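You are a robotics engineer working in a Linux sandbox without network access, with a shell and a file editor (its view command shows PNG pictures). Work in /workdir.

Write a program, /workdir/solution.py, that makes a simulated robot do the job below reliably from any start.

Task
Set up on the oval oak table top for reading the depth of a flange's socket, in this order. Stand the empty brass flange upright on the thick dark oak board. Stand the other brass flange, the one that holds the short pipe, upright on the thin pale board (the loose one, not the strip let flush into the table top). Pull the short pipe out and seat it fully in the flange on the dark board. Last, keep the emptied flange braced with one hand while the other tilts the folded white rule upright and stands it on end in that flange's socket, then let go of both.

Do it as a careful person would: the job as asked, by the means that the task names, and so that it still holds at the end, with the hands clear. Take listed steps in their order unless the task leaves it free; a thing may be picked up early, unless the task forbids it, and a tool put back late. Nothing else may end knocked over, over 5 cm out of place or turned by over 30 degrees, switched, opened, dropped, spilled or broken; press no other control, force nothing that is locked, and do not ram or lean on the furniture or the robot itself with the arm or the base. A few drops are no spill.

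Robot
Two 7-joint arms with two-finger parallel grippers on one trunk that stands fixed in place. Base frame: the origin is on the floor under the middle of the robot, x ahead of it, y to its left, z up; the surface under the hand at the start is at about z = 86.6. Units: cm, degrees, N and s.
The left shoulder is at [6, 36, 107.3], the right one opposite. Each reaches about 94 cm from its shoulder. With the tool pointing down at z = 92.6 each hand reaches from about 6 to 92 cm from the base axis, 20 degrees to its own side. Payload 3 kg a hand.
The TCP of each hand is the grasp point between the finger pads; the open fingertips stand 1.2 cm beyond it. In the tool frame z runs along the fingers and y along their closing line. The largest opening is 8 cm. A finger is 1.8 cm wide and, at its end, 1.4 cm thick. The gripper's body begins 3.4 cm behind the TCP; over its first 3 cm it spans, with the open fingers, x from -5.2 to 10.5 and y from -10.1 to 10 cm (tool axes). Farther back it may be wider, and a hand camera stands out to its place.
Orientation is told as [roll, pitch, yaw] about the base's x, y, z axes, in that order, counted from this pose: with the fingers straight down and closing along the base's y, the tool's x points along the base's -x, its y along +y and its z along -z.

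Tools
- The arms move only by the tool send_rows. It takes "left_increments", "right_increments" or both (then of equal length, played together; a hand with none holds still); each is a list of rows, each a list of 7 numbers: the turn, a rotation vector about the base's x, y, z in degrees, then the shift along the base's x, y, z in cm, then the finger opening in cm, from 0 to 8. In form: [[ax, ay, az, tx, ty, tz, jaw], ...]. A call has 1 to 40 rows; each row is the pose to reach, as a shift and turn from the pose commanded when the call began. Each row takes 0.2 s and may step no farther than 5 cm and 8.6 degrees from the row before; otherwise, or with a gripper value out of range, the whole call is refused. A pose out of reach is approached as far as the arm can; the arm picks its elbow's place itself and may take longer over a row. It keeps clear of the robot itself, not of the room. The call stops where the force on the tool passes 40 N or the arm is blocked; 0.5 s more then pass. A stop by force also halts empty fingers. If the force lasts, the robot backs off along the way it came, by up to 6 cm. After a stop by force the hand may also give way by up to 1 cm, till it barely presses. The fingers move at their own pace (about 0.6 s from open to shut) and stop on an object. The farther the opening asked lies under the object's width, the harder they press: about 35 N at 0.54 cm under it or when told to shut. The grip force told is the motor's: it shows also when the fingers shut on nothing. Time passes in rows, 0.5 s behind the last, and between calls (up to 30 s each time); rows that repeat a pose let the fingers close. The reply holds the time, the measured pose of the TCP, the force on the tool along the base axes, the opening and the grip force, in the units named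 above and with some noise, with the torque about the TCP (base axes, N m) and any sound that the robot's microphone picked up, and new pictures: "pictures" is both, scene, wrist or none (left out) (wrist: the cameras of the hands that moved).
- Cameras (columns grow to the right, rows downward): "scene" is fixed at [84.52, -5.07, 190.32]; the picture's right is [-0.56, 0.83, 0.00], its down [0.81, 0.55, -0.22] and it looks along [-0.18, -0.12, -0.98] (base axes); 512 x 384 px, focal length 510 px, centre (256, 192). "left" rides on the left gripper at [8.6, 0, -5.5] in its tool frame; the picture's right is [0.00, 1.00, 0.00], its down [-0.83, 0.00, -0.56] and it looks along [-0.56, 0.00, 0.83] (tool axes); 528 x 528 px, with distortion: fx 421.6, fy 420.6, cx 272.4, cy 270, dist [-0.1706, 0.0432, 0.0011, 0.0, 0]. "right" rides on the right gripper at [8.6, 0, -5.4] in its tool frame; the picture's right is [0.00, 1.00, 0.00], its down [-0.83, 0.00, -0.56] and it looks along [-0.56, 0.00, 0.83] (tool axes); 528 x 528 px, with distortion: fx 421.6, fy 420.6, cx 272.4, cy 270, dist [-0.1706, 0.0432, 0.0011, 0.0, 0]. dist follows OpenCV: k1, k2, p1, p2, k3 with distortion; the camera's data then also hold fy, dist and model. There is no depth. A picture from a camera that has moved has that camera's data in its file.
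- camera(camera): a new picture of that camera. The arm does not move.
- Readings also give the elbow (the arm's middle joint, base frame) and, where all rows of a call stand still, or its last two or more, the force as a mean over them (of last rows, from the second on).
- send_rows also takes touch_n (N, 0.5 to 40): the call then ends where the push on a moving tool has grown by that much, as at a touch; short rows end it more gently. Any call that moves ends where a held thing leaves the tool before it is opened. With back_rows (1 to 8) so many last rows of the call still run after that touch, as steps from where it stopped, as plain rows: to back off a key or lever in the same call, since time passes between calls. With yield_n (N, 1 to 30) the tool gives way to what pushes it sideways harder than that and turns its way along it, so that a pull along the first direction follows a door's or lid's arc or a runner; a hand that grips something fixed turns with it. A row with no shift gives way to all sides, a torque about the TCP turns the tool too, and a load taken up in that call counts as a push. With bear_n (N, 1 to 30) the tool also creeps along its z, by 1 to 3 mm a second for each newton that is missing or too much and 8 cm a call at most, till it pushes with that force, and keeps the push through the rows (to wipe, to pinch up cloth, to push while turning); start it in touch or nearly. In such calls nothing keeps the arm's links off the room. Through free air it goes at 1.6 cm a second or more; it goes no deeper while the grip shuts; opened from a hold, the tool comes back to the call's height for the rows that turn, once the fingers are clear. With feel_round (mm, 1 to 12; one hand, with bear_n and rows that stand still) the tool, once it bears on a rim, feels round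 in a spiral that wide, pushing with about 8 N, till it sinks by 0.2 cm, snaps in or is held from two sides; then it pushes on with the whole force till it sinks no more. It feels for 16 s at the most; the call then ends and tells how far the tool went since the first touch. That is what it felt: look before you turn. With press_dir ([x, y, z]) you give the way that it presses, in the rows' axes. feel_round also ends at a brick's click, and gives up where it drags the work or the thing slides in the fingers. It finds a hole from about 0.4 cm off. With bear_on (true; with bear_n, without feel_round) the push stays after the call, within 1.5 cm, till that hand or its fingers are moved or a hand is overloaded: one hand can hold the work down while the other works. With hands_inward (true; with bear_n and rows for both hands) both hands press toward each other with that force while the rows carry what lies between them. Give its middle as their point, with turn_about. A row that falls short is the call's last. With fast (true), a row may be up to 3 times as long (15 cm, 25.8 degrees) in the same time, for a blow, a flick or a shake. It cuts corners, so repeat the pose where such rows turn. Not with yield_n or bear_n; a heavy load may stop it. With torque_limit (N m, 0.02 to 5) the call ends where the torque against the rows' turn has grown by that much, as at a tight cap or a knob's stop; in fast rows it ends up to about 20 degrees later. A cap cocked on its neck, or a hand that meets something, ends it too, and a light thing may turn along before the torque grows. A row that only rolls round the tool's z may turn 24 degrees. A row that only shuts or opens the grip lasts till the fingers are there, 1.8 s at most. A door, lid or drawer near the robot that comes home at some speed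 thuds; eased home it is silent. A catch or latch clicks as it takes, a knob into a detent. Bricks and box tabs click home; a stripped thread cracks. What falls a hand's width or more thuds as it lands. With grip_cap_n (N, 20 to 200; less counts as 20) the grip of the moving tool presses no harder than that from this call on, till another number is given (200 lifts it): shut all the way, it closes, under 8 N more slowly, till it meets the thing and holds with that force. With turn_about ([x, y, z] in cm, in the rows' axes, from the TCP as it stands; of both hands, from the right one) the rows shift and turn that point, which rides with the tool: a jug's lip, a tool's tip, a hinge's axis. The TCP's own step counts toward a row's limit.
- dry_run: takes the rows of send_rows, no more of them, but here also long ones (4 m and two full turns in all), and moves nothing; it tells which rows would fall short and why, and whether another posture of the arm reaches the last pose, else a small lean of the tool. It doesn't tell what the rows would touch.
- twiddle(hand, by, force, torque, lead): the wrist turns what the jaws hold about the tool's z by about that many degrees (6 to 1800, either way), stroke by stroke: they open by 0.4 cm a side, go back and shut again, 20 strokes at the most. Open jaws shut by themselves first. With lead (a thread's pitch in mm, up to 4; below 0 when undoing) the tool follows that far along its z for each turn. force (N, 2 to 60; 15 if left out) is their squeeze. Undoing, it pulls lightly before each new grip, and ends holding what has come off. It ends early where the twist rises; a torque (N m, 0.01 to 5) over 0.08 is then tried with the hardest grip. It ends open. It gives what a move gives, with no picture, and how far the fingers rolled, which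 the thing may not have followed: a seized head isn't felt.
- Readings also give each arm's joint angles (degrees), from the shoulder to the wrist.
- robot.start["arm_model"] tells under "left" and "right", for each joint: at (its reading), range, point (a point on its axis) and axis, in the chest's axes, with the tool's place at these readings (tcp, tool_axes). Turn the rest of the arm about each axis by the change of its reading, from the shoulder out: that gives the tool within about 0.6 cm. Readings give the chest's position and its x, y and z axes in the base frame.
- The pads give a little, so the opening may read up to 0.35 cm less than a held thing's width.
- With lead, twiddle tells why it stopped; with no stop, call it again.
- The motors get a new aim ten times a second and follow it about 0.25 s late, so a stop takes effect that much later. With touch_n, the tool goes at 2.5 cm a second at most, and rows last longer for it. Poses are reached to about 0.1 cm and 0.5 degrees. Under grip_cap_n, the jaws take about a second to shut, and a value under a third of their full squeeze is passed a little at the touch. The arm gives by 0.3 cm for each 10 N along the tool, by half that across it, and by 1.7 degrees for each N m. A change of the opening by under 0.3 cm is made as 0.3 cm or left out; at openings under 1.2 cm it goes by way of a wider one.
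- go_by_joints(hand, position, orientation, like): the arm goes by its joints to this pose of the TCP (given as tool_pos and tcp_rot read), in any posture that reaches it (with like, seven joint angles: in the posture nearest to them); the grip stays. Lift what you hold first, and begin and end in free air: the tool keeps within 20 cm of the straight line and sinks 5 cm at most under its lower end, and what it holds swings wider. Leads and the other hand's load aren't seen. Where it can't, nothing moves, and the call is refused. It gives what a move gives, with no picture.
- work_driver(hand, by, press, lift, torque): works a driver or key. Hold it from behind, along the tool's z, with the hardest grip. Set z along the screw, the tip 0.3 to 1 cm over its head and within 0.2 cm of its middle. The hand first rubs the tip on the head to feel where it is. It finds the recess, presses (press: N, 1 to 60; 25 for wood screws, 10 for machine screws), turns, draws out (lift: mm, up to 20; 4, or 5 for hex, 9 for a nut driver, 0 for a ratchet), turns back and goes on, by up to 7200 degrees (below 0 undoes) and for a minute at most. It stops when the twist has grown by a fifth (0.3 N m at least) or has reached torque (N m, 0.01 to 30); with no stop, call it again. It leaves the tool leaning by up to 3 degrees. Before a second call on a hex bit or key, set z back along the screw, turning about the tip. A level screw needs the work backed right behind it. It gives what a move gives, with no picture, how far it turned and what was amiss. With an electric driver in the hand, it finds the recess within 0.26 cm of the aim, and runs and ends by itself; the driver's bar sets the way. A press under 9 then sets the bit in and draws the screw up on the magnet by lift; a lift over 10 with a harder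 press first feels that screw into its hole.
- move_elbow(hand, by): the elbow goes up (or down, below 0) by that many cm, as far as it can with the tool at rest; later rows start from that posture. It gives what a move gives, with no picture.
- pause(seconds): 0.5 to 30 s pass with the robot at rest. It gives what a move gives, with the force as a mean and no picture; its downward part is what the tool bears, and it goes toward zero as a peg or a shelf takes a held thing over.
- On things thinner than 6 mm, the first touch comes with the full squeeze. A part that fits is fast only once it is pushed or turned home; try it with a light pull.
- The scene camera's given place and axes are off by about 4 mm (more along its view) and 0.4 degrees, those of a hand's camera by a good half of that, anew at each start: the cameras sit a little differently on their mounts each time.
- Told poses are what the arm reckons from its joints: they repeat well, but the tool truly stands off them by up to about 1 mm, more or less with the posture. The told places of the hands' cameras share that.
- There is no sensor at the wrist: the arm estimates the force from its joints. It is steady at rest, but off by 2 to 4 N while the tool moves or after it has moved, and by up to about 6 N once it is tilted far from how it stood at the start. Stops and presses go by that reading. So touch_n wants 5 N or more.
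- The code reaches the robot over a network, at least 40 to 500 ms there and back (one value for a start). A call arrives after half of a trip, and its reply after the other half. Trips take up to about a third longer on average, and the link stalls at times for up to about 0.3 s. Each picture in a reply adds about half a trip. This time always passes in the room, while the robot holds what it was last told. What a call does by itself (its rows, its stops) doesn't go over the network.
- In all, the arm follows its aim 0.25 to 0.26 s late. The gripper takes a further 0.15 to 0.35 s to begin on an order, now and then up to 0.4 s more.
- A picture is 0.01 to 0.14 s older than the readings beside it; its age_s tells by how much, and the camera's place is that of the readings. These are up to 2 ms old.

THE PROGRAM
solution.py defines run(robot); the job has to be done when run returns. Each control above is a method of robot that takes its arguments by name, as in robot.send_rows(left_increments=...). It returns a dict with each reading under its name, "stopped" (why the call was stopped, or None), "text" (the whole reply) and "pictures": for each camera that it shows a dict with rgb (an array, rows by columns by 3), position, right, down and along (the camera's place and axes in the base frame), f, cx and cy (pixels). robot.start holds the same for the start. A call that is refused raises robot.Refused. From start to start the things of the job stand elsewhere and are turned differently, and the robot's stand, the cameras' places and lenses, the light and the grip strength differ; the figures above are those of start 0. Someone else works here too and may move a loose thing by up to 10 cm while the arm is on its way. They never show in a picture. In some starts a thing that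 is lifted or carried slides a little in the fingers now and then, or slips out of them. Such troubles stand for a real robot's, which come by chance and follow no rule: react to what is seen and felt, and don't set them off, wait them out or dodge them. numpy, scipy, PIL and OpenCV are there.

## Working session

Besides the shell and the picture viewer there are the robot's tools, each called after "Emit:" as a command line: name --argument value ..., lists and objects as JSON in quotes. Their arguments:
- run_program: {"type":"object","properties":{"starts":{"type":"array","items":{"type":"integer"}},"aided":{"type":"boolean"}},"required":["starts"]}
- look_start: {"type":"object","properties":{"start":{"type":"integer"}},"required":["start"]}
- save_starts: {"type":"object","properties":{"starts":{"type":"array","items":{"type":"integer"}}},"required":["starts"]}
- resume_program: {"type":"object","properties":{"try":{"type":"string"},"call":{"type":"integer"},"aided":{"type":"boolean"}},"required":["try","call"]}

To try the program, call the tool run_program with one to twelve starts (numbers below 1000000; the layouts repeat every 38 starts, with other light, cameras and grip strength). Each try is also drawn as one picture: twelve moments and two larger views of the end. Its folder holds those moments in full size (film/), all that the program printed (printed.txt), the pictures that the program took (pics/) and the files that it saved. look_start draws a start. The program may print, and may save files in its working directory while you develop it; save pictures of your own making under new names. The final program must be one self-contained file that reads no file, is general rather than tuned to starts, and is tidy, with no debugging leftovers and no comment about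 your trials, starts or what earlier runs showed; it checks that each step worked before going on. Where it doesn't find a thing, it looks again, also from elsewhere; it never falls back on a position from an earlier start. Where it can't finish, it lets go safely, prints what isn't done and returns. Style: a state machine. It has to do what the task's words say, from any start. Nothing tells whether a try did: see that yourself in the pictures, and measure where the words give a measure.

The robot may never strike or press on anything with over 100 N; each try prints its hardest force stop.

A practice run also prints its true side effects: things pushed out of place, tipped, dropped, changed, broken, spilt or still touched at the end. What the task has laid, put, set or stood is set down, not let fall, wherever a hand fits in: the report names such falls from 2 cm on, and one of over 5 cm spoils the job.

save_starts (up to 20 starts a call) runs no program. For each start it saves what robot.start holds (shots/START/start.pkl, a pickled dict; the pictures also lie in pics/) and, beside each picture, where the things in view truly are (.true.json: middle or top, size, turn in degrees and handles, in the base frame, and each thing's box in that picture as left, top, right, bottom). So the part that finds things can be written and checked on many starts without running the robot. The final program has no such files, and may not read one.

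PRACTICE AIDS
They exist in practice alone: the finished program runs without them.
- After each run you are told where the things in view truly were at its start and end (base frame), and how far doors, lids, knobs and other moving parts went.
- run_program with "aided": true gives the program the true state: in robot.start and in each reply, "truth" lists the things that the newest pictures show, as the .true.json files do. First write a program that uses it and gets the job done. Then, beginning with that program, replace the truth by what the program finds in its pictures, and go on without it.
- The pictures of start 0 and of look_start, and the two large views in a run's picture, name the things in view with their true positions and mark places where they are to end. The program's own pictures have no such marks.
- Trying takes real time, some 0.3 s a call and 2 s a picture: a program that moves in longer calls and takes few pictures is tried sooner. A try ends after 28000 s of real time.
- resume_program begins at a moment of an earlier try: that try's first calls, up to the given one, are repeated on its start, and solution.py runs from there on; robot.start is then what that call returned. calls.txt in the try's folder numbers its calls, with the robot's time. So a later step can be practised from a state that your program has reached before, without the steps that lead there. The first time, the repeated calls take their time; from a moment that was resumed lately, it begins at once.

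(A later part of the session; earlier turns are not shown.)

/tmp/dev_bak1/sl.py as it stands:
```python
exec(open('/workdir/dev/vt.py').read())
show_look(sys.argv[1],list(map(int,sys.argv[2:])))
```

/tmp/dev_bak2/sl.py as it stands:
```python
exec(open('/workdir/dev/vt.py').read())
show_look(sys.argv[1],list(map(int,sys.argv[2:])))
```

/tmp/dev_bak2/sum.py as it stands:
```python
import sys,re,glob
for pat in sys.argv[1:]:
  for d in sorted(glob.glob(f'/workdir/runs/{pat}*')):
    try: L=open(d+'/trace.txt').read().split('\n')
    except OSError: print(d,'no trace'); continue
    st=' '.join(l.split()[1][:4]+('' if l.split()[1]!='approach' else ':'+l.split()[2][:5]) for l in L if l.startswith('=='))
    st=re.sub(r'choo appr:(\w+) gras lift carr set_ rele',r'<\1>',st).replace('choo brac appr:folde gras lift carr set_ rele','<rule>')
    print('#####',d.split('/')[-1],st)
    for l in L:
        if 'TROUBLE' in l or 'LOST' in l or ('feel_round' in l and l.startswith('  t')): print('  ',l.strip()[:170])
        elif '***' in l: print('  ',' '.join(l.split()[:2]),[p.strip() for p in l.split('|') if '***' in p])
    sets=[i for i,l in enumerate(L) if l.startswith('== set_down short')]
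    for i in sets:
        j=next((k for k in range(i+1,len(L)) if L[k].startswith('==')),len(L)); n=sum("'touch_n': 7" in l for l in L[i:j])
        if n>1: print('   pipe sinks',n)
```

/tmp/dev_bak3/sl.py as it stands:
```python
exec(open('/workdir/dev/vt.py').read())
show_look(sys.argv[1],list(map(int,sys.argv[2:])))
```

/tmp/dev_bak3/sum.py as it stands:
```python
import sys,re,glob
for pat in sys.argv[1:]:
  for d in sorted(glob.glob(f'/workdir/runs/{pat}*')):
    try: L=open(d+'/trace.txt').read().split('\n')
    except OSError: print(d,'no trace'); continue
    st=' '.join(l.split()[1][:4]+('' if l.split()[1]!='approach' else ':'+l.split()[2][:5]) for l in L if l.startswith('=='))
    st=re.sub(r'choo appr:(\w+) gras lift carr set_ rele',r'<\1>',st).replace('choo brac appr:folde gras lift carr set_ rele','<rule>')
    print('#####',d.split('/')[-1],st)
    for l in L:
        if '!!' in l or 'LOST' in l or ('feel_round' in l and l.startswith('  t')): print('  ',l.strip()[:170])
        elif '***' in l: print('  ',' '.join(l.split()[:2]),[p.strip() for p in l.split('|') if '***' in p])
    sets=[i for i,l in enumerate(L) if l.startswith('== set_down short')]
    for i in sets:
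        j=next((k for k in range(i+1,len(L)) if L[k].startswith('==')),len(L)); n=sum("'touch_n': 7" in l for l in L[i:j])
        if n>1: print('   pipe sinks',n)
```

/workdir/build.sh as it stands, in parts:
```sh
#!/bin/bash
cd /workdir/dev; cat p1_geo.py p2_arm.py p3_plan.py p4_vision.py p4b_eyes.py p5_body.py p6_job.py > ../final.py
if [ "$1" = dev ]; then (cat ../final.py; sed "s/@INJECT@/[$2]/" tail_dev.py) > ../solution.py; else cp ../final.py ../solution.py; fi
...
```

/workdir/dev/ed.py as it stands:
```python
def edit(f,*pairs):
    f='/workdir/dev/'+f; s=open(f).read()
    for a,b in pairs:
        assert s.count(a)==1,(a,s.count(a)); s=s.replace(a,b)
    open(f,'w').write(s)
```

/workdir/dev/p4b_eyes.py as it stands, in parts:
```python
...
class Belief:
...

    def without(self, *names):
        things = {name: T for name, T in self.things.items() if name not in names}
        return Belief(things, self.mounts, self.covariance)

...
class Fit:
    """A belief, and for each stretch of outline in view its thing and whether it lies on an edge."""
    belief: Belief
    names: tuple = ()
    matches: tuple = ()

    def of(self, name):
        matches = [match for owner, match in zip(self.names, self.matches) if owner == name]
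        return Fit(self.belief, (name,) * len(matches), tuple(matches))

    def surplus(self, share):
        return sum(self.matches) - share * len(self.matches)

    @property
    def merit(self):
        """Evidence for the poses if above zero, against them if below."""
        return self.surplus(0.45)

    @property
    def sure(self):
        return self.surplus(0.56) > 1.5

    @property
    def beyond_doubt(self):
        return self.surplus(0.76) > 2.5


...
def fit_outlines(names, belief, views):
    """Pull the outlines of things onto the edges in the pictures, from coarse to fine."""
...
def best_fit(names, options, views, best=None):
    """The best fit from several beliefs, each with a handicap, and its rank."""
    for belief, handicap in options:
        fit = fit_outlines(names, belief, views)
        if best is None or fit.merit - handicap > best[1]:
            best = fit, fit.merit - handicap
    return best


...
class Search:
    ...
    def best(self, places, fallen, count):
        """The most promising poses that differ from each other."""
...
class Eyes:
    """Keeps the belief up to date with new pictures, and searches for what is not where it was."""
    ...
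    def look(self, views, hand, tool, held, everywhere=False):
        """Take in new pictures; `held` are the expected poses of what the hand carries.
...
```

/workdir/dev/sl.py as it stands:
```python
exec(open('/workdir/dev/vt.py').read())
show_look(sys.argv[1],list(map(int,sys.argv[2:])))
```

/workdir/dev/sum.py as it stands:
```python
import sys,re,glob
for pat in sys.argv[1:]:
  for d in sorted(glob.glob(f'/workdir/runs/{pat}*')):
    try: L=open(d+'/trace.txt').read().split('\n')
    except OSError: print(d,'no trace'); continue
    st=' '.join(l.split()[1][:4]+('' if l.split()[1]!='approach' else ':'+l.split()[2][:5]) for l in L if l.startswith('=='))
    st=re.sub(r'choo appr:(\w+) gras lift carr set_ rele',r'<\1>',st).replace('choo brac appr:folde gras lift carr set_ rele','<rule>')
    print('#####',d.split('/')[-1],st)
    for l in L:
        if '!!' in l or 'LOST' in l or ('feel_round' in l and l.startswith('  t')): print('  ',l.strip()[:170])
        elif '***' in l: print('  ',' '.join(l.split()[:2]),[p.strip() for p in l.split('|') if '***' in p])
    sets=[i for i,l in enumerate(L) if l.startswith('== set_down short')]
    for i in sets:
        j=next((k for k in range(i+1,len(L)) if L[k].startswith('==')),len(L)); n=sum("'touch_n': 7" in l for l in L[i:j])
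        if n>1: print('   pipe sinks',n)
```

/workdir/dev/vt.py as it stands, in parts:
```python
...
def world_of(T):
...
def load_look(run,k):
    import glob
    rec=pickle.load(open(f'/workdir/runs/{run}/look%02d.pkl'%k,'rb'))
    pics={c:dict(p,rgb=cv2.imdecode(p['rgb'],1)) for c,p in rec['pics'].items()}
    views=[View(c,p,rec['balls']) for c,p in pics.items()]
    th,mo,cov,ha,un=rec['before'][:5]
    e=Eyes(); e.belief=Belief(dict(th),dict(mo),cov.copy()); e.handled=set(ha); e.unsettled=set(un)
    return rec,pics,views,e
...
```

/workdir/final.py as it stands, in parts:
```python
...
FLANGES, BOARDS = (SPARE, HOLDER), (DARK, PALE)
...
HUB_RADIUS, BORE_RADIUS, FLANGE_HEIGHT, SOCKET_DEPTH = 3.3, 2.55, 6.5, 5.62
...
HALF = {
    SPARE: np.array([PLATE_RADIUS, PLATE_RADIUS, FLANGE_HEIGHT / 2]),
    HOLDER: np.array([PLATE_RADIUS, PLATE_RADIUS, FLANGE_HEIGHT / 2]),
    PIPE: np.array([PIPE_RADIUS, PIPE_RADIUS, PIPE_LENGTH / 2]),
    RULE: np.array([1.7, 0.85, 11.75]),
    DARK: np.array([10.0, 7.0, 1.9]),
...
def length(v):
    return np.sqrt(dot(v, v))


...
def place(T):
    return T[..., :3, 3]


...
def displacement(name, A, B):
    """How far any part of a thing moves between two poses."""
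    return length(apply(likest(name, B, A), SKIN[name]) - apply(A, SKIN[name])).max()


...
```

Emit:
run_program --starts '[101,102,103,104,105,106,107,108,109,110,111,112]' --aided true

```text
start 101: the program ran to its end; ended at 243 s after 105 calls; force stops 0; side effects: none; picture: runs/017_start101/film.png
truly, at the start (base frame, cm): spare flange middle [76.4, -15.5, 93.6], turned -135.0 degrees; dark oak sample middle [95.5, -25.9, 92.3], turned 158.0 degrees; pipe flange middle [87.5, 0.0, 93.6], turned -105.0 degrees; thin test board middle [64.3, -4.9, 91.0], turned -45.0 degrees; short pipe middle [87.5, 0.0, 97.1], turned -125.0 degrees; spare flange socket top [76.4, -15.5, 91.2], turned -147.0 degrees; folding rule middle [67.7, -21.8, 92.1], turned 146.0 degrees; flange socket top [87.5, 0.0, 91.3], turned -135.0 degrees; wireless charger middle [75.3, 12.0, 88.5], turned -143.0 degrees; foam mounting pad middle [75.2, 12.0, 87.2], turned -143.0 degrees; plywood cover plate middle [89.9, 9.9, 90.1], turned -143.0 degrees; paint brush middle [59.0, 47.0, 86.8], turned 45.0 degrees; felt waxing block middle [53.7, 53.8, 87.8], turned -141.0 degrees
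truly, at the end (base frame, cm): spare flange middle [95.7, -26.0, 97.4], turned -149.0 degrees; dark oak sample middle [95.5, -25.9, 92.3], turned 158.0 degrees; pipe flange middle [64.3, -4.9, 94.8], turned -105.0 degrees; thin test board middle [64.3, -4.9, 91.0], turned -45.0 degrees; short pipe middle [95.8, -26.1, 100.9], turned -155.0 degrees; spare flange socket top [95.7, -26.0, 95.0], turned -161.0 degrees; folding rule middle [64.4, -4.8, 104.2], turned -149.0 degrees; flange socket top [64.3, -4.9, 92.5], turned -134.0 degrees; wireless charger middle [75.3, 12.0, 88.5], turned -143.0 degrees; foam mounting pad middle [75.2, 12.0, 87.2], turned -143.0 degrees; paint brush middle [59.0, 47.0, 86.8], turned 45.0 degrees
All four steps are done.
cpu 42 s, 261 MB, 30 looks

start 102: the program ran to its end; ended at 362 s after 167 calls; force stops 0; side effects: none; picture: runs/017_start102/film.png
truly, at the start (base frame, cm): spare flange middle [64.4, -31.7, 93.6], turned -123.0 degrees; dark oak sample middle [84.0, -35.3, 92.3], turned -43.0 degrees; pipe flange middle [84.0, -3.5, 93.6], turned -105.0 degrees; thin test board middle [60.8, -8.5, 91.0], turned -45.0 degrees; short pipe middle [84.0, -3.5, 97.1], turned -125.0 degrees; spare flange socket top [64.4, -31.7, 91.2], turned -135.0 degrees; folding rule middle [60.3, -22.1, 92.1], turned -135.0 degrees; flange socket top [84.0, -3.5, 91.3], turned -135.0 degrees; wireless charger middle [71.7, 8.4, 88.5], turned -143.0 degrees; foam mounting pad middle [71.6, 8.5, 87.2], turned -143.0 degrees; plywood cover plate middle [86.3, 6.4, 90.1], turned -143.0 degrees
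truly, at the end (base frame, cm): spare flange middle [84.1, -35.3, 97.4], turned -123.0 degrees; dark oak sample middle [84.0, -35.3, 92.3], turned -43.0 degrees; pipe flange middle [60.7, -8.4, 94.8], turned -104.0 degrees; thin test board middle [60.8, -8.5, 91.0], turned -45.0 degrees; short pipe middle [84.1, -35.4, 100.9], turned -126.0 degrees; spare flange socket top [84.1, -35.3, 95.0], turned -135.0 degrees; folding rule middle [60.8, -8.2, 104.2], turned -152.0 degrees; flange socket top [60.7, -8.4, 92.5], turned -133.0 degrees; paint brush middle [55.5, 43.5, 86.8], turned 45.0 degrees; wireless charger middle [71.7, 8.4, 88.5], turned -143.0 degrees; foam mounting pad middle [71.6, 8.5, 87.2], turned -143.0 degrees
approach: the short pipe is not where it was
lift: the right hand stopped in row 4 (right hand): the held thing left the tool; the commanded pose is now the measured one
lift: the right hand stopped in row 9 (right hand): the held thing left the tool; the commanded pose is now the measured one
All four steps are done.
cpu 61 s, 271 MB, 41 looks

start 103: the program ran to its end; ended at 341 s after 152 calls; force stops 0; side effects: none; picture: runs/017_start103/film.png
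truly, at the start (base frame, cm): spare flange middle [76.4, -22.6, 93.6], turned -135.0 degrees; dark oak sample middle [86.8, -38.7, 92.3], turned -134.0 degrees; pipe flange middle [87.6, -7.0, 93.6], turned -105.0 degrees; thin test board middle [64.3, -12.0, 91.0], turned -45.0 degrees; short pipe middle [87.6, -7.0, 97.1], turned -125.0 degrees; spare flange socket top [76.4, -22.6, 91.2], turned -147.0 degrees; folding rule middle [62.7, -30.2, 92.1], turned 175.0 degrees; flange socket top [87.6, -7.0, 91.3], turned -135.0 degrees; wireless charger middle [75.3, 4.9, 88.5], turned -143.0 degrees; foam mounting pad middle [75.2, 5.0, 87.2], turned -143.0 degrees
truly, at the end (base frame, cm): spare flange middle [86.8, -38.8, 97.4], turned -135.0 degrees; dark oak sample middle [86.8, -38.7, 92.3], turned -134.0 degrees; pipe flange middle [64.5, -12.1, 94.8], turned -105.0 degrees; thin test board middle [64.4, -12.0, 91.0], turned -45.0 degrees; short pipe middle [86.9, -38.9, 100.9], turned -125.0 degrees; spare flange socket top [86.8, -38.8, 95.0], turned -147.0 degrees; folding rule middle [64.6, -12.1, 104.2], turned -148.0 degrees; flange socket top [64.5, -12.1, 92.5], turned -135.0 degrees; paint brush middle [59.0, 40.0, 86.8], turned 45.0 degrees
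lift: the right hand stopped in row 10 (right hand): the held thing left the tool; the commanded pose is now the measured one
carry: the right hand stopped in row 37 (right hand): the held thing left the tool; the commanded pose is now the measured one
All four steps are done.
cpu 57 s, 264 MB, 37 looks

start 104: the program ran to its end; ended at 244 s after 100 calls; force stops 0; side effects: none; picture: runs/017_start104/film.png
truly, at the start (base frame, cm): spare flange middle [77.2, -36.8, 93.6], turned -138.0 degrees; dark oak sample middle [93.4, -25.4, 92.3], turned -32.0 degrees; pipe flange middle [87.5, 0.0, 93.6], turned -105.0 degrees; thin test board middle [64.3, -4.9, 91.0], turned -45.0 degrees; short pipe middle [87.5, 0.0, 97.1], turned -125.0 degrees; spare flange socket top [77.2, -36.8, 91.2], turned -150.0 degrees; folding rule middle [60.4, -17.9, 92.1], turned 168.0 degrees; flange socket top [87.5, 0.0, 91.3], turned -135.0 degrees; wireless charger middle [75.3, 12.0, 88.5], turned -143.0 degrees; foam mounting pad middle [75.2, 12.0, 87.2], turned -143.0 degrees
truly, at the end (base frame, cm): spare flange middle [93.6, -25.5, 97.4], turned -138.0 degrees; dark oak sample middle [93.4, -25.4, 92.3], turned -32.0 degrees; pipe flange middle [64.4, -5.0, 94.8], turned -106.0 degrees; thin test board middle [64.3, -4.9, 91.0], turned -45.0 degrees; short pipe middle [93.7, -25.5, 100.9], turned -125.0 degrees; spare flange socket top [93.6, -25.5, 95.0], turned -150.0 degrees; folding rule middle [64.6, -5.0, 104.2], turned -151.0 degrees; flange socket top [64.4, -5.0, 92.5], turned -135.0 degrees; wireless charger middle [75.3, 12.0, 88.5], turned -143.0 degrees; foam mounting pad middle [75.2, 12.0, 87.2], turned -143.0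 degrees; paint brush middle [59.0, 47.0, 86.8], turned 45.0 degrees
All four steps are done.
cpu 44 s, 255 MB, 27 looks

start 105: the program ran to its end; ended at 246 s after 98 calls; force stops 0; side effects: none; picture: runs/017_start105/film.png
truly, at the start (base frame, cm): spare flange middle [81.2, -25.9, 93.6], turned -32.0 degrees; dark oak sample middle [72.8, -43.8, 92.3], turned 23.0 degrees; pipe flange middle [84.0, -3.5, 93.6], turned -105.0 degrees; thin test board middle [60.8, -8.5, 91.0], turned -45.0 degrees; short pipe middle [84.0, -3.5, 97.1], turned -125.0 degrees; spare flange socket top [81.2, -25.9, 91.2], turned -44.0 degrees; folding rule middle [57.0, -21.8, 92.1], turned -41.0 degrees; flange socket top [84.0, -3.5, 91.3], turned -135.0 degrees
truly, at the end (base frame, cm): spare flange middle [73.1, -44.0, 97.4], turned -31.0 degrees; dark oak sample middle [72.8, -43.8, 92.3], turned 23.0 degrees; pipe flange middle [60.7, -8.5, 94.8], turned -105.0 degrees; thin test board middle [60.8, -8.5, 91.0], turned -45.0 degrees; short pipe middle [73.1, -43.9, 100.9], turned -123.0 degrees; folding rule middle [60.9, -8.3, 104.2], turned -154.0 degrees; flange socket top [60.7, -8.5, 92.5], turned -135.0 degrees; paint brush middle [55.5, 43.5, 86.8], turned 45.0 degrees; wireless charger middle [71.7, 8.4, 88.5], turned -143.0 degrees; foam mounting pad middle [71.6, 8.5, 87.2], turned -143.0 degrees
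All four steps are done.
cpu 44 s, 254 MB, 27 looks

start 106: the program ran to its end; ended at 351 s after 158 calls; force stops 0; side effects: none; picture: runs/017_start106/film.png
truly, at the start (base frame, cm): spare flange middle [76.4, -15.5, 93.6], turned -135.0 degrees; dark oak sample middle [92.4, -28.7, 92.3], turned -133.0 degrees; pipe flange middle [87.5, 0.0, 93.6], turned -105.0 degrees; thin test board middle [64.3, -4.9, 91.0], turned -45.0 degrees; short pipe middle [87.5, 0.0, 97.1], turned -125.0 degrees; spare flange socket top [76.4, -15.5, 91.2], turned -147.0 degrees; folding rule middle [60.6, -18.1, 92.1], turned 116.0 degrees; flange socket top [87.5, 0.0, 91.3], turned -135.0 degrees; wireless charger middle [75.3, 12.0, 88.5], turned -143.0 degrees
truly, at the end (base frame, cm): spare flange middle [92.7, -28.8, 97.4], turned -128.0 degrees; dark oak sample middle [92.4, -28.7, 92.3], turned -133.0 degrees; pipe flange middle [64.3, -5.0, 94.8], turned -105.0 degrees; thin test board middle [64.3, -4.9, 91.0], turned -45.0 degrees; short pipe middle [92.7, -28.8, 100.9], turned -126.0 degrees; spare flange socket top [92.7, -28.8, 95.0], turned -140.0 degrees; folding rule middle [64.5, -4.9, 104.2], turned -152.0 degrees; flange socket top [64.3, -5.0, 92.5], turned -135.0 degrees; wireless charger middle [75.3, 12.0, 88.5], turned -143.0 degrees; foam mounting pad middle [75.2, 12.0, 87.2], turned -143.0 degrees; paint brush middle [59.0, 47.0, 86.8], turned 45.0 degrees
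carry: the right hand stopped in row 7 (right hand): the held thing left the tool; the commanded pose is now the measured one
carry: the right hand stopped in row 6 (right hand): the held thing left the tool; the commanded pose is now the measured one
All four steps are done.
cpu 50 s, 273 MB, 42 looks

start 107: the program ran to its end; ended at 240 s after 94 calls; force stops 0; side effects: none; picture: runs/017_start107/film.png
truly, at the start (base frame, cm): spare flange middle [76.4, -15.5, 93.6], turned -135.0 degrees; dark oak sample middle [83.2, -34.3, 92.3], turned 116.0 degrees; pipe flange middle [87.5, 0.0, 93.6], turned -105.0 degrees; thin test board middle [64.3, -4.9, 91.0], turned -45.0 degrees; short pipe middle [87.5, 0.0, 97.1], turned -125.0 degrees; spare flange socket top [76.4, -15.5, 91.2], turned -147.0 degrees; folding rule middle [61.5, -22.6, 92.1], turned 124.0 degrees; flange socket top [87.5, 0.0, 91.3], turned -135.0 degrees; wireless charger middle [75.3, 12.0, 88.5], turned -143.0 degrees; foam mounting pad middle [75.2, 12.0, 87.2], turned -143.0 degrees; plywood cover plate middle [89.9, 9.9, 90.1], turned -143.0 degrees
truly, at the end (base frame, cm): spare flange middle [83.3, -34.4, 97.4], turned -135.0 degrees; dark oak sample middle [83.2, -34.3, 92.3], turned 116.0 degrees; pipe flange middle [64.4, -4.9, 94.8], turned -105.0 degrees; thin test board middle [64.3, -4.9, 91.0], turned -45.0 degrees; short pipe middle [83.3, -34.4, 100.9], turned -125.0 degrees; spare flange socket top [83.3, -34.4, 95.0], turned -147.0 degrees; folding rule middle [64.5, -4.8, 104.2], turned -150.0 degrees; flange socket top [64.4, -4.9, 92.5], turned -135.0 degrees; wireless charger middle [75.3, 12.0, 88.5], turned -143.0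 degrees; foam mounting pad middle [75.2, 12.0, 87.2], turned -143.0 degrees; paint brush middle [59.0, 47.0, 86.8], turned 45.0 degrees
All four steps are done.
cpu 43 s, 260 MB, 27 looks

start 108: the program ran to its end; ended at 235 s after 101 calls; force stops 0; side effects: none; picture: runs/017_start108/film.png
truly, at the start (base frame, cm): spare flange middle [76.4, -15.6, 93.6], turned -135.0 degrees; dark oak sample middle [93.6, -28.0, 92.3], turned 174.0 degrees; pipe flange middle [87.5, 0.0, 93.6], turned -105.0 degrees; thin test board middle [64.3, -4.9, 91.0], turned -45.0 degrees; short pipe middle [87.5, 0.0, 97.1], turned -125.0 degrees; spare flange socket top [76.4, -15.6, 91.2], turned -147.0 degrees; folding rule middle [62.4, -23.9, 92.1], turned -30.0 degrees; flange socket top [87.5, 0.0, 91.3], turned -135.0 degrees; wireless charger middle [75.3, 12.0, 88.5], turned -143.0 degrees; foam mounting pad middle [75.2, 12.0, 87.2], turned -143.0 degrees; plywood cover plate middle [89.9, 9.9, 90.1], turned -143.0 degrees; paint brush middle [59.0, 47.0, 86.8], turned 45.0 degrees
truly, at the end (base frame, cm): spare flange middle [93.7, -28.2, 97.4], turned -135.0 degrees; dark oak sample middle [93.6, -28.0, 92.3], turned 174.0 degrees; pipe flange middle [64.4, -5.0, 94.8], turned -107.0 degrees; thin test board middle [64.3, -5.0, 91.0], turned -45.0 degrees; short pipe middle [93.7, -28.3, 100.9], turned -128.0 degrees; spare flange socket top [93.7, -28.2, 95.0], turned -147.0 degrees; folding rule middle [64.4, -5.0, 104.2], turned -153.0 degrees; flange socket top [64.4, -5.0, 92.5], turned -137.0 degrees; wireless charger middle [75.3, 12.0, 88.5], turned -143.0 degrees; foam mounting pad middle [75.2, 12.0, 87.2],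 turned -143.0 degrees; paint brush middle [59.0, 47.0, 86.8], turned 45.0 degrees
All four steps are done.
cpu 39 s, 256 MB, 27 looks

start 109: the program ran to its end; ended at 256 s after 101 calls; force stops 0; side effects: none; picture: runs/017_start109/film.png
truly, at the start (base frame, cm): spare flange middle [72.8, -19.1, 93.6], turned -135.0 degrees; dark oak sample middle [75.1, -41.8, 92.3], turned -58.0 degrees; pipe flange middle [84.0, -3.5, 93.6], turned -105.0 degrees; thin test board middle [60.8, -8.5, 91.0], turned -45.0 degrees; short pipe middle [84.0, -3.5, 97.1], turned -125.0 degrees; spare flange socket top [72.8, -19.1, 91.2], turned -147.0 degrees; folding rule middle [74.0, -8.6, 92.1], turned -45.0 degrees; flange socket top [84.0, -3.5, 91.3], turned -135.0 degrees; wireless charger middle [71.7, 8.4, 88.5], turned -143.0 degrees; foam mounting pad middle [71.6, 8.5, 87.2], turned -143.0 degrees; paint brush middle [55.5, 43.5, 86.8], turned 45.0 degrees; plywood cover plate middle [86.3, 6.4, 90.1], turned -143.0 degrees
truly, at the end (base frame, cm): spare flange middle [75.2, -41.8, 97.4], turned -134.0 degrees; dark oak sample middle [75.1, -41.8, 92.3], turned -58.0 degrees; pipe flange middle [60.8, -8.4, 94.8], turned -105.0 degrees; thin test board middle [60.8, -8.5, 91.0], turned -45.0 degrees; short pipe middle [75.2, -41.9, 100.9], turned -125.0 degrees; spare flange socket top [75.2, -41.8, 95.0], turned -146.0 degrees; folding rule middle [60.8, -8.2, 104.2], turned -152.0 degrees; flange socket top [60.8, -8.4, 92.5], turned -135.0 degrees; wireless charger middle [71.7, 8.4, 88.5], turned -143.0 degrees; foam mounting pad middle [71.6, 8.5, 87.2], turned -143.0 degrees
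All four steps are done.
cpu 52 s, 262 MB, 28 looks

start 110: the program ran to its end; ended at 267 s after 102 calls; force stops 0; side effects: none; picture: runs/017_start110/film.png
truly, at the start (base frame, cm): spare flange middle [72.8, -19.1, 93.6], turned -135.0 degrees; dark oak sample middle [76.0, -40.1, 92.3], turned 148.0 degrees; pipe flange middle [84.0, -3.5, 93.6], turned -105.0 degrees; thin test board middle [60.8, -8.5, 91.0], turned -45.0 degrees; short pipe middle [84.0, -3.5, 97.1], turned -125.0 degrees; spare flange socket top [72.8, -19.1, 91.2], turned -147.0 degrees; folding rule middle [57.7, -21.8, 92.1], turned -52.0 degrees; flange socket top [84.0, -3.5, 91.3], turned -135.0 degrees; wireless charger middle [71.7, 8.4, 88.5], turned -143.0 degrees; foam mounting pad middle [71.6, 8.5, 87.2], turned -143.0 degrees
truly, at the end (base frame, cm): spare flange middle [76.0, -40.1, 97.4], turned -135.0 degrees; dark oak sample middle [76.0, -40.1, 92.3], turned 148.0 degrees; pipe flange middle [60.9, -8.5, 94.8], turned -105.0 degrees; thin test board middle [60.8, -8.5, 91.0], turned -45.0 degrees; short pipe middle [75.9, -40.1, 100.9], turned -124.0 degrees; spare flange socket top [76.0, -40.1, 95.0], turned -147.0 degrees; folding rule middle [60.9, -8.5, 104.2], turned -148.0 degrees; flange socket top [60.9, -8.5, 92.5], turned -134.0 degrees; paint brush middle [55.5, 43.5, 86.8], turned 45.0 degrees; wireless charger middle [71.7, 8.4, 88.5], turned -143.0 degrees; foam mounting pad middle [71.6, 8.5, 87.2], turned -143.0 degrees; felt waxing block middle [50.2, 50.2, 87.8], turned -141.0 degrees
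All four steps are done.
cpu 40 s, 257 MB, 27 looks

start 111: the program ran to its end; ended at 243 s after 101 calls; force stops 0; side effects: none; picture: runs/017_start111/film.png
truly, at the start (base frame, cm): spare flange middle [66.3, -29.7, 93.6], turned -153.0 degrees; dark oak sample middle [81.1, -38.7, 92.3], turned -48.0 degrees; pipe flange middle [84.0, -3.5, 93.6], turned -105.0 degrees; thin test board middle [60.8, -8.5, 91.0], turned -45.0 degrees; short pipe middle [84.0, -3.5, 97.1], turned -125.0 degrees; spare flange socket top [66.3, -29.7, 91.2], turned -165.0 degrees; folding rule middle [60.3, -22.1, 92.1], turned -135.0 degrees; flange socket top [84.0, -3.5, 91.3], turned -135.0 degrees; wireless charger middle [71.7, 8.4, 88.5], turned -143.0 degrees; foam mounting pad middle [71.6, 8.5, 87.2], turned -143.0 degrees
truly, at the end (base frame, cm): spare flange middle [81.2, -38.7, 97.4], turned -152.0 degrees; dark oak sample middle [81.1, -38.7, 92.3], turned -48.0 degrees; pipe flange middle [60.7, -8.5, 94.8], turned -105.0 degrees; thin test board middle [60.8, -8.5, 91.0], turned -45.0 degrees; short pipe middle [81.2, -38.8, 100.9], turned -125.0 degrees; spare flange socket top [81.2, -38.7, 95.0], turned -164.0 degrees; folding rule middle [60.8, -8.6, 104.2], turned -154.0 degrees; flange socket top [60.7, -8.5, 92.5], turned -135.0 degrees; wireless charger middle [71.7, 8.4, 88.5], turned -143.0 degrees; foam mounting pad middle [71.6, 8.5, 87.2], turned -143.0 degrees
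All four steps are done.
cpu 45 s, 262 MB, 27 looks

start 112: the program ran to its end; ended at 255 s after 98 calls; force stops 0; side effects: none; picture: runs/017_start112/film.png
truly, at the start (base frame, cm): spare flange middle [79.9, -19.1, 93.6], turned -135.0 degrees; dark oak sample middle [84.4, -40.9, 92.3], turned 167.0 degrees; pipe flange middle [91.1, -3.5, 93.6], turned -105.0 degrees; thin test board middle [67.9, -8.5, 91.0], turned -45.0 degrees; short pipe middle [91.1, -3.5, 97.1], turned -125.0 degrees; spare flange socket top [79.9, -19.1, 91.2], turned -147.0 degrees; folding rule middle [67.4, -22.0, 92.1], turned -135.0 degrees; flange socket top [91.1, -3.5, 91.3], turned -135.0 degrees; wireless charger middle [78.8, 8.4, 88.5], turned -143.0 degrees; foam mounting pad middle [78.7, 8.5, 87.2], turned -143.0 degrees; paint brush middle [62.6, 43.5, 86.8], turned 45.0 degrees; plywood cover plate middle [93.4, 6.4, 90.1], turned -143.0 degrees; felt waxing block middle [57.3, 50.2, 87.8], turned -141.0 degrees
truly, at the end (base frame, cm): spare flange middle [84.4, -41.0, 97.4], turned -135.0 degrees; dark oak sample middle [84.4, -40.9, 92.3], turned 167.0 degrees; pipe flange middle [67.9, -8.6, 94.8], turned -106.0 degrees; thin test board middle [67.9, -8.5, 91.0], turned -45.0 degrees; short pipe middle [84.4, -41.0, 100.9], turned -125.0 degrees; spare flange socket top [84.4, -41.0, 95.0], turned -147.0 degrees; folding rule middle [67.8, -8.5, 104.2], turned -153.0 degrees; flange socket top [67.9, -8.6, 92.5], turned -135.0 degrees; paint brush middle [62.6, 43.5, 86.8], turned 45.0 degrees; felt waxing block middle [57.3, 50.2, 87.8], turned -141.0 degrees
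All four steps are done.
cpu 38 s, 275 MB, 27 looks
```

```bash
cd /workdir; python3 dev/sum.py 017 | cut -c1-220; grep -n -B12 -A25 "row 37" runs/017_start103/trace.txt | cut -c1-230 | head -70
```

```text
##### 017_start101 surv <empty> <pipe> <short> surv <rule> surv choo fini
   pipe sinks 2
##### 017_start102 surv choo appr:empty gras lift carr rero carr set_ rele surv choo appr:pipe reco surv choo appr:pipe gras lift reco surv <pipe> choo appr:short gras lift reco surv <short> surv <rule> surv choo fini
   again short pipe LOST  0.9s
   look 0 ['hold 61/63 e34.14 ***']
   look 1 ['hold 68/74 e34.39 ***', 'tube 37/55 e1.56 ***']
   look 2 ['hold 47/50 e34.37 ***', 'tube 12/17 e1.54 ***']
   look 3 ['hold 19/21 e34.36 ***', 'tube 12/17 e1.50 ***']
   look 4 ['hold 4/12 e34.41 ***', 'tube 12/17 e1.54 ***']
   again pipe flange LOST  0.2s
   look 5 ['tube 29/45 e1.73 ***']
   again pipe flange LOST  0.0s
   look 6 ['tube 29/45 e1.69 ***']
   again pipe flange LOST  0.0s
   look 7 ['tube 11/17 e1.68 ***']
   look 8 ['tube 25/36 e1.70 ***']
   !! TROUBLE the short pipe is not where it was
   !! TROUBLE the right hand stopped in row 4 (right hand): the held thing left the tool; the commanded pose is now the measured one
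   !! TROUBLE the right hand stopped in row 9 (right hand): the held thing left the tool; the commanded pose is now the measured one
##### 017_start103 surv <empty> <pipe> choo appr:short gras lift reco surv <short> surv choo brac appr:folde gras lift carr reco surv <rule> surv choo fini
   !! TROUBLE the right hand stopped in row 10 (right hand): the held thing left the tool; the commanded pose is now the measured one
   !! TROUBLE the right hand stopped in row 37 (right hand): the held thing left the tool; the commanded pose is now the measured one
   look 33 ['rule 22/26 e0.84 *** (-0.15 0.01 -0.83 tilt 0.5/90)']
   look 34 ['rule 16/17 e0.91 *** (-0.15 0.01 -0.89 tilt 0.1/90)']
##### 017_start104 surv <empty> <pipe> <short> surv <rule> surv choo fini
##### 017_start105 surv <empty> <pipe> <short> surv <rule> surv choo fini
##### 017_start106 surv choo appr:empty gras lift carr reco surv choo appr:empty gras lift carr reco surv choo appr:empty gras lift put_ rele <empty> <pipe> <short> surv <rule> surv choo fini
   !! TROUBLE the right hand stopped in row 7 (right hand): the held thing left the tool; the commanded pose is now the measured one
   !! TROUBLE the right hand stopped in row 6 (right hand): the held thing left the tool; the commanded pose is now the measured one
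   pipe sinks 2
##### 017_start107 surv <empty> <pipe> <short> surv <rule> surv choo fini
##### 017_start108 surv <empty> <pipe> <short> surv <rule> surv choo fini
##### 017_start109 surv <empty> <pipe> <short> surv choo appr:folde gras lift carr brac carr set_ rele surv choo fini
##### 017_start110 surv <empty> <pipe> <short> surv <rule> surv choo fini
##### 017_start111 surv <empty> <pipe> <short> surv <rule> surv choo fini
##### 017_start112 surv <empty> <pipe> <short> surv <rule> surv choo fini
176-     look 23 ['s', 'r']  | empty 22/23 e0.22 | hold 13/13 e0.12 (-0.05 -0.02 -0.11 tilt 0.3/0) | dark 39/41 e0.22 | tube 14/14 e0.14 | pale 15/15 e0.17 | rule 33/33 e0.15 (-0.07 -0.04 -0.12 tilt 89.8/0)
177-== grasp folded rule right cpu 37
178-  t205.0 send_rows right 25 {'touch_n': 12} [61.58, -30.11, 92.27] F [1.4, 0.6, 0.6] w 4.1 0.0  
179-  t205.8 send_rows right 1  [61.56, -30.11, 92.27] F [1.4, 0.7, 0.6] w 4.1 0.1  
180-     look 24 ['s', 'r']  | empty 16/18 e0.22 | hold 12/12 e0.12 (-0.05 -0.01 -0.11 tilt 0.4/0) | dark 25/27 e0.23 | tube 14/14 e0.14 | pale 9/9 e0.17 | rule 14/14 e0.15 (-0.07 -0.04 -0.13 tilt 89.9/0)
181-  t207.7 send_rows right 2  [61.56, -30.11, 92.27] F [1.6, 0.8, 0.5] w 1.66 38.5  
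182-== lift folded rule right cpu 38
183-  t209.1 send_rows right 4  [61.56, -30.06, 94.94] F [0.3, 0.0, -2.3] w 1.66 39.2  
184-       truth folded rule [62.7, -30.2, 94.8] 175.0 0 [93.0, 96.5] in hand [-1.1 -0.   0.4]
185-  t209.8 send_rows right 1  [61.57, -30.06, 94.91] F [0.3, -0.1, -2.3] w 1.66 39.0  
186-     look 25 ['s', 'r']  | empty 18/18 e0.21 | hold 12/12 e0.12 (-0.05 -0.00 -0.11 tilt 0.4/0) | dark 26/28 e0.22 | tube 14/14 e0.13 | pale 9/9 e0.16 | rule 14/14 e0.10 (-0.06 0.04 -0.08 tilt 89.9/0)
187-== carry folded rule right cpu 39
188:  t218.8 send_rows right 40  [71.36, -28.03, 108.21] F [2.3, 1.6, -2.4] w 0.0 20.5 stopped in row 37 (right hand): the held thing left the tool; the commanded pose is now the measured one 
189-       truth folded rule [71.5, -32.2, 92.1] -112.0 0 [90.4, 93.8] in hand [-9.9  3.2 12.9]
190:!! TROUBLE the right hand stopped in row 37 (right hand): the held thing left the tool; the commanded pose is now the measured one
191-== recover folded rule right cpu 39
192-  t220.8 pause right 0  [71.36, -28.0, 108.18] F [2.2, 1.9, -2.6] w 0.0 20.8  
193-  t224.8 send_rows right 17  [68.72, -19.62, 116.35] F [1.0, 1.2, -2.2] w 0.0 20.8  
194-  t226.4 send_rows right 2  [68.72, -19.62, 116.35] F [1.1, 1.2, -2.2] w 7.99 0.0  
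195-  t227.7 send_rows left 2  [64.65, -11.66, 96.71] F [2.5, 1.6, -3.3] w 7.96 0.1  
196-  t231.7 send_rows left 17  [70.15, -2.46, 100.88] F [2.7, -1.3, -1.8] w 7.96 0.0  
197-  t233.7 send_rows left 7  [70.13, -2.5, 115.93] F [2.7, 1.0, -2.3] w 7.96 0.0  
198-  t234.6 send_rows left 2  [70.12, -2.51, 115.94] F [2.4, 0.6, -2.0] w 7.96 0.0  
199-== survey folded rule right cpu 39
200-  t235.8 go_by_joints left 0  [66.97, -3.46, 107.42] F [2.7, -1.1, -2.6] w 7.96 0.0  
201-  t238.1 go_by_joints left 0  [61.19, 8.59, 110.65] F [2.8, 1.1, -1.1] w 7.96 0.0  
202-  t240.4 go_by_joints left 0  [51.56, 25.79, 113.78] F [1.2, -0.2, -0.9] w 7.96 0.1  
203-  t241.5 go_by_joints left 0  [55.98, 24.97, 124.03] F [-0.7, -0.4, -0.8] w 7.96 0.0  
204-  t243.5 go_by_joints right 0  [57.01, -31.04, 129.97] F [-0.4, -0.6, -0.2] w 7.99 0.1  
205-  t244.5 go_by_joints right 0  [57.0, -31.03, 129.97] F [-0.4, -0.7, -0.1] w 7.99 0.1  
206-  t245.3 send_rows right 1  [57.0, -31.03, 129.97] F [-0.4, -0.7, -0.1] w 7.99 0.1  
207-       again folded rule found  3.6s
208-     look 26 ['s', 'r', 'l']  | empty 47/52 e0.28 | hold 64/72 e0.18 (-0.05 -0.10 -0.14 tilt 0.5/0) | dark 72/74 e0.26 | tube 37/38 e0.19 | pale 46/51 e0.21 | rule 74/84 e0.28 (-0.10 -0.25 -0.10 tilt 90.0/0)
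209-== choose folded rule right cpu 43
210-  t255.1 go_by_joints right 0  [57.0, -31.03, 129.97] F [-0.3, -0.6, -0.1] w 7.99 0.1  
211-  t256.1 go_by_joints right 0  [57.0, -31.03, 129.97] F [-0.3, -0.6, -0.1] w 7.99 0.1  
212-== brace folded rule right cpu 48
213-  t258.5 go_by_joints left 0  [65.49, 8.28, 120.3] F [0.6, 0.1, 0.3] w 7.96 0.1  
214-  t260.8 go_by_joints left 0  [70.13, -2.54, 115.92] F [3.4, 0.3, -3.6] w 7.96 0.1  
215-  t262.9 send_rows left 8  [70.19, -2.43, 99.41] F [2.8, -0.2, -2.0] w 7.96 0.1  
```

```bash
cd /workdir; grep -n -B14 -A22 "short pipe is not where" runs/017_start102/trace.txt | cut -c1-230 | head -60
```

```text
73-== survey empty flange right cpu 22
74-  t79.0 go_by_joints right 0  [56.97, -31.02, 129.99] F [1.2, -0.1, -0.4] w 8.0 0.2  
75-  t79.8 go_by_joints right 0  [57.0, -31.02, 130.01] F [1.8, -0.2, -0.5] w 8.0 0.1  
76-  t80.6 send_rows right 1  [57.0, -31.02, 130.0] F [1.8, -0.2, -0.5] w 8.0 0.1  
77-       again pipe flange found  0.9s
78-     look 8 ['s', 'r', 'l']  | empty 58/68 e0.13 (-0.12 -0.04 -0.02 tilt 0.0/0) | dark 73/75 e0.11 | pale 66/74 e0.19 | rule 69/77 e0.25 | tube 25/36 e1.70 *** | hold 42/52 e0.16
79-== choose empty flange right cpu 24
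80-== approach pipe flange right cpu 24
81-  t85.9 go_by_joints right 0  [78.61, -12.4, 115.99] F [-4.6, 0.2, 1.7] w 8.0 0.0  
82-  t86.7 go_by_joints right 0  [78.61, -12.39, 116.03] F [-4.4, 1.4, 1.7] w 8.0 0.1  
83-  t88.9 send_rows right 8  [78.72, -12.41, 99.75] F [-3.3, 1.0, 2.7] w 8.0 0.1  
84-  t89.7 send_rows right 1  [78.71, -12.42, 99.77] F [-3.1, 0.8, 2.7] w 8.0 0.0  
85-       again short pipe found  0.1s
86-     look 9 ['s', 'r']  | empty 18/23 e0.17 | dark 22/22 e0.16 | pale 17/17 e0.16 | rule 0/0 e0.24 | tube 31/34 e0.07 | hold 31/41 e0.08 (-0.07 0.02 -0.03 tilt 0.0/0)
87:!! TROUBLE the short pipe is not where it was
88-== recover pipe flange right cpu 25
89-  t92.7 pause right 0  [78.71, -12.42, 99.77] F [-3.1, 0.8, 2.7] w 8.0 0.0  
90-  t96.7 send_rows right 17  [73.79, -20.96, 106.03] F [-2.9, 0.5, 0.1] w 8.0 0.1  
91-  t98.2 send_rows right 5  [73.69, -20.91, 116.1] F [-1.9, 0.6, 1.9] w 8.0 0.0  
92-  t99.2 send_rows right 2  [73.68, -20.95, 116.06] F [-1.9, 0.6, 1.9] w 8.0 0.1  
93-  t100.2 send_rows left 2  [55.99, 24.98, 123.99] F [-0.6, 0.8, -1.6] w 8.0 0.1  
94-== survey pipe flange right cpu 25
95-  t103.0 go_by_joints right 0  [57.0, -31.01, 130.0] F [0.3, 0.6, -1.4] w 8.0 0.1  
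96-  t104.0 go_by_joints right 0  [57.02, -31.0, 129.97] F [0.4, 0.6, -1.4] w 8.0 0.0  
97-  t104.8 send_rows right 1  [57.02, -31.0, 129.97] F [0.4, 0.6, -1.4] w 8.0 0.1  
98-     look 10 ['s', 'r', 'l']  | empty 58/68 e0.15 | dark 74/75 e0.16 | pale 64/74 e0.17 | rule 70/77 e0.23 | tube 33/35 e0.08 | hold 51/54 e0.07 (-0.03 0.04 -0.05 tilt 0.0/0)
99-== choose pipe flange right cpu 26
100-== approach pipe flange right cpu 26
101-  t108.0 go_by_joints right 0  [72.78, -26.96, 125.65] F [-1.5, -0.8, -1.8] w 8.0 0.1  
102-  t109.8 go_by_joints right 0  [73.52, -3.33, 116.04] F [-1.8, 0.7, 2.0] w 8.0 0.0  
103-  t110.6 go_by_joints right 0  [73.52, -3.35, 116.01] F [-3.0, 1.4, 1.1] w 8.0 0.0  
104-  t112.6 send_rows right 7  [73.57, -3.35, 100.4] F [-3.9, 1.3, -0.1] w 8.0 0.1  
105-  t113.4 send_rows right 1  [73.57, -3.34, 100.4] F [-3.9, 2.5, -0.4] w 8.0 0.0  
106-     look 11 ['s', 'r']  | empty 21/24 e0.19 | dark 23/23 e0.18 | pale 5/5 e0.18 | rule 25/27 e0.26 | tube 32/34 e0.06 | hold 34/39 e0.10 (-0.10 -0.00 -0.03 tilt 0.0/0)
107-== grasp pipe flange right cpu 27
108-  t119.9 send_rows right 25 {'touch_n': 12} [83.3, -3.53, 95.55] F [-4.3, 0.9, 1.7] w 8.0 0.2  
109-  t120.7 send_rows right 1  [83.3, -3.53, 95.51] F [-4.2, 1.0, 1.3] w 8.0 0.0  
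```

```bash
cd /workdir; export OMP_NUM_THREADS=1 OPENBLAS_NUM_THREADS=1; head -22 runs/017_start102/trace.txt | cut -c1-230; python3 dev/sl.py 017_start102 0
```

```text
== survey None right cpu 0
  t3.0 go_by_joints left 0  [55.96, 25.0, 124.03] F [0.0, -0.1, -1.1] w 8.0 0.0  
  t3.8 go_by_joints left 0  [55.98, 24.99, 124.01] F [0.1, 0.0, -1.2] w 8.0 0.0  
  t5.3 go_by_joints right 0  [51.86, -35.82, 123.5] F [-0.3, -0.4, -0.7] w 8.0 0.1  
  t6.9 go_by_joints right 0  [57.06, -31.0, 130.01] F [-1.3, -1.4, -0.6] w 8.0 0.0  
  t7.7 go_by_joints right 0  [57.01, -31.02, 129.99] F [-1.6, -0.9, -0.2] w 8.0 0.1  
  t8.5 send_rows right 1  [56.99, -31.02, 130.0] F [-1.5, -0.9, -0.1] w 8.0 0.2  
       again empty flange found  0.7s
       again pipe flange found  0.6s
       again dark board found  1.1s
       again short pipe LOST  0.9s
       again pale board found  4.3s
       again folded rule found  4.3s
     look 0 ['s', 'r', 'l']  | empty 61/63 e0.18 | hold 61/63 e34.14 *** | dark 76/77 e0.22 | pale 65/74 e0.29 | rule 65/77 e0.27
  t22.3 go_by_joints left 0  [63.86, 25.2, 126.45] F [0.4, 1.2, -0.7] w 8.0 0.0  
  t23.7 go_by_joints left 0  [69.98, 24.01, 125.94] F [0.0, 1.2, 0.7] w 8.0 0.0  
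  t24.5 go_by_joints left 0  [70.01, 24.02, 126.02] F [0.0, 1.2, 0.2] w 8.0 0.1  
  t26.5 go_by_joints right 0  [67.97, -48.05, 125.95] F [0.7, 0.0, 1.0] w 8.0 0.0  
  t27.3 go_by_joints right 0  [67.97, -48.0, 125.96] F [0.7, -0.1, 1.0] w 8.0 0.1  
  t28.1 send_rows right 1  [67.97, -48.0, 125.96] F [0.8, -0.1, 1.0] w 8.0 0.1  
       again short pipe found  1.2s
     look 1 ['s', 'r', 'l']  | empty 68/74 e0.11 | hold 68/74 e34.39 *** | dark 73/74 e0.07 | pale 45/54 e0.15 | rule 74/85 e0.23 | tube 37/55 e1.56 ***
```

View /workdir/view/look.png

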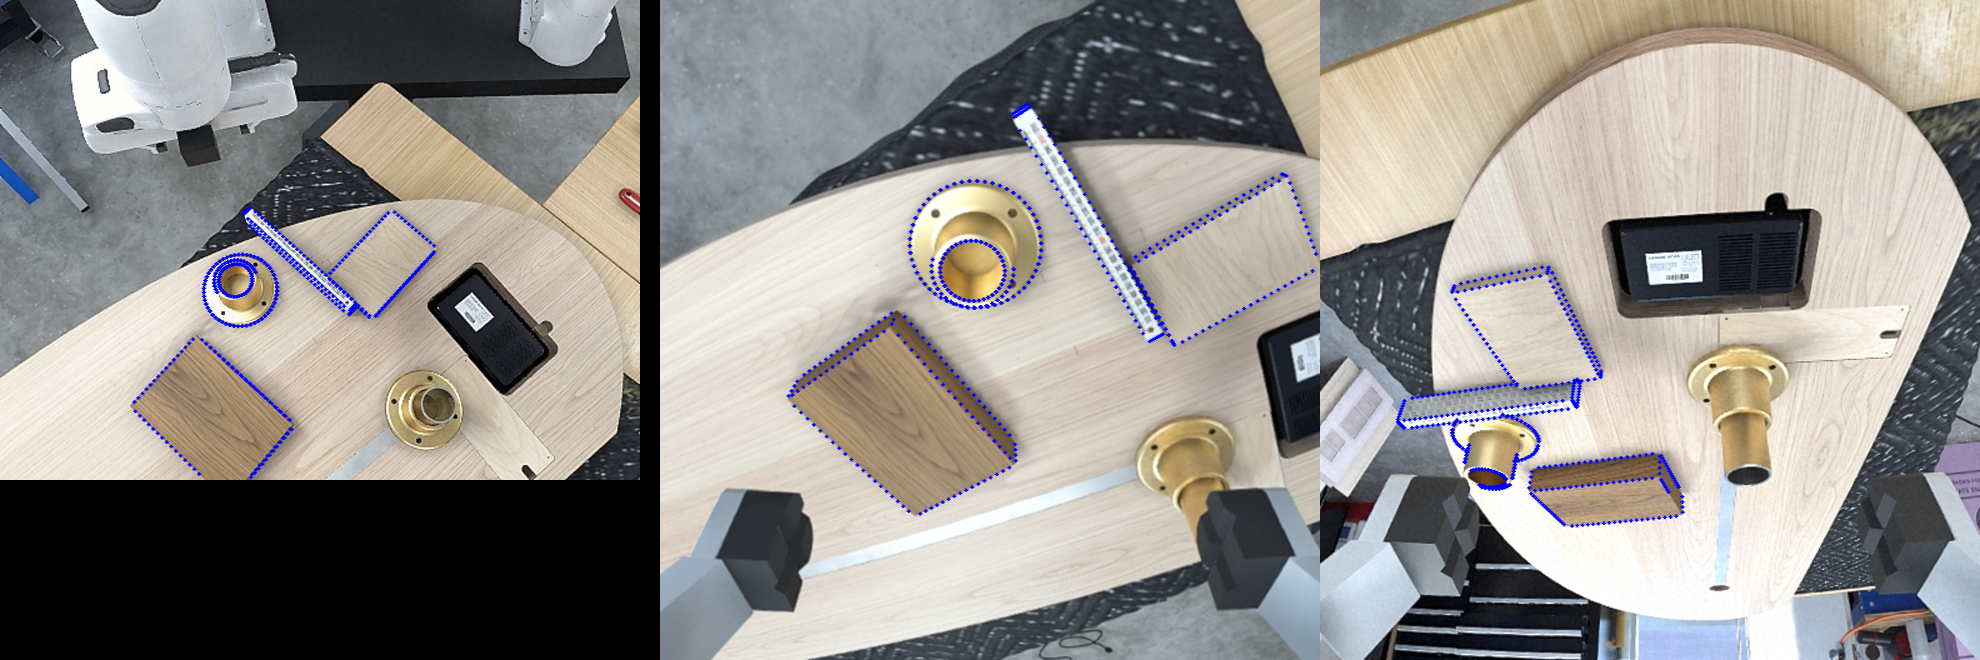

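```bash
cd /workdir; export OMP_NUM_THREADS=1 OPENBLAS_NUM_THREADS=1; cat > /tmp/e.py <<'EOF'
exec(open('/workdir/dev/ed.py').read())
edit('p4b_eyes.py',
('''    def without(self, *names):
        things = {name''','''    @property
    def possible(self):
        """The flanges look alike, so a fit may put both at the same place."""
        places = [place(self.things[name]) for name in FLANGES if name in self.things]
        return len(places) < 2 or length(places[0] - places[1]) > 2 * HUB_RADIUS

    def without(self, *names):
        things = {name'''),
('''        if best is None or fit.merit - handicap > best[1]:''','''        if best is None or (fit.merit - handicap > best[1] and fit.belief.possible):'''))
EOF
python3 /tmp/e.py; cat > dev/t19.py <<'EOF'
"""first surveys of runs, replayed"""
exec(open('/workdir/dev/vt.py').read())
import glob,os
for pat in sys.argv[1:]:
  for d in sorted(glob.glob('/workdir/runs/'+pat)):
    run=os.path.basename(d); rec,pics,views,e=load_look(run,0); e=Eyes(); W=world_of(rec['truth']); t=time.time()
    e.look(views,rec['hand'],rec['tool'],{},True); out=''
    for n in HALF:
        if n not in e.belief.things: out+=' | %s MISSING'%n; continue
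        f=fit_outlines([n],e.belief,views); er=displacement(n,W[n],e.belief.things[n]) if n in W else -1
        out+=' | %s %d/%d e%.2f%s'%(n[:7],sum(f.matches),len(f.matches),er,' ***' if er>0.8 else '')
    print(run,'%.1fs'%(time.time()-t),out,flush=True)
EOF
python3 dev/t19.py 017_start102; cat truth.py
```

```text
017_start102 11.8s  | empty f 61/63 e0.17 | pipe fl 53/56 e0.05 | short p 33/34 e0.15 | folded  66/77 e0.25 | dark bo 76/78 e0.19 | pale bo 64/74 e0.17
import json,pickle,glob
def load(s):
    d=pickle.load(open(f'/workdir/shots/{s}/start.pkl','rb'))
    T={}
    for c in ('scene','left','right'):
        for t in json.load(open(f'/workdir/shots/{s}/pics/000_{c}.true.json'))['things']:
            T.setdefault(t['name'],t)
    return d,T
```

Emit:
save_starts --starts '[200,201,202,203,204,205,206,207,208,209,210,211,212,213,214,215,216,217,218,219]'

```text
shots/200: start.pkl, pics/000_scene.true.json, pics/000_right.true.json, pics/000_left.true.json
shots/201: start.pkl, pics/000_scene.true.json, pics/000_right.true.json, pics/000_left.true.json
shots/202: start.pkl, pics/000_scene.true.json, pics/000_right.true.json, pics/000_left.true.json
shots/203: start.pkl, pics/000_scene.true.json, pics/000_right.true.json, pics/000_left.true.json
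shots/204: start.pkl, pics/000_scene.true.json, pics/000_right.true.json, pics/000_left.true.json
shots/205: start.pkl, pics/000_scene.true.json, pics/000_right.true.json, pics/000_left.true.json
shots/206: start.pkl, pics/000_scene.true.json, pics/000_right.true.json, pics/000_left.true.json
shots/207: start.pkl, pics/000_scene.true.json, pics/000_right.true.json, pics/000_left.true.json
shots/208: start.pkl, pics/000_scene.true.json, pics/000_right.true.json, pics/000_left.true.json
shots/209: start.pkl, pics/000_scene.true.json, pics/000_right.true.json, pics/000_left.true.json
shots/210: start.pkl, pics/000_scene.true.json, pics/000_right.true.json, pics/000_left.true.json
shots/211: start.pkl, pics/000_scene.true.json, pics/000_right.true.json, pics/000_left.true.json
shots/212: start.pkl, pics/000_scene.true.json, pics/000_right.true.json, pics/000_left.true.json
shots/213: start.pkl, pics/000_scene.true.json, pics/000_right.true.json, pics/000_left.true.json
shots/214: start.pkl, pics/000_scene.true.json, pics/000_right.true.json, pics/000_left.true.json
shots/215: start.pkl, pics/000_scene.true.json, pics/000_right.true.json, pics/000_left.true.json
shots/216: start.pkl, pics/000_scene.true.json, pics/000_right.true.json, pics/000_left.true.json
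shots/217: start.pkl, pics/000_scene.true.json, pics/000_right.true.json, pics/000_left.true.json
shots/218: start.pkl, pics/000_scene.true.json, pics/000_right.true.json, pics/000_left.true.json
shots/219: start.pkl, pics/000_scene.true.json, pics/000_right.true.json, pics/000_left.true.json
```

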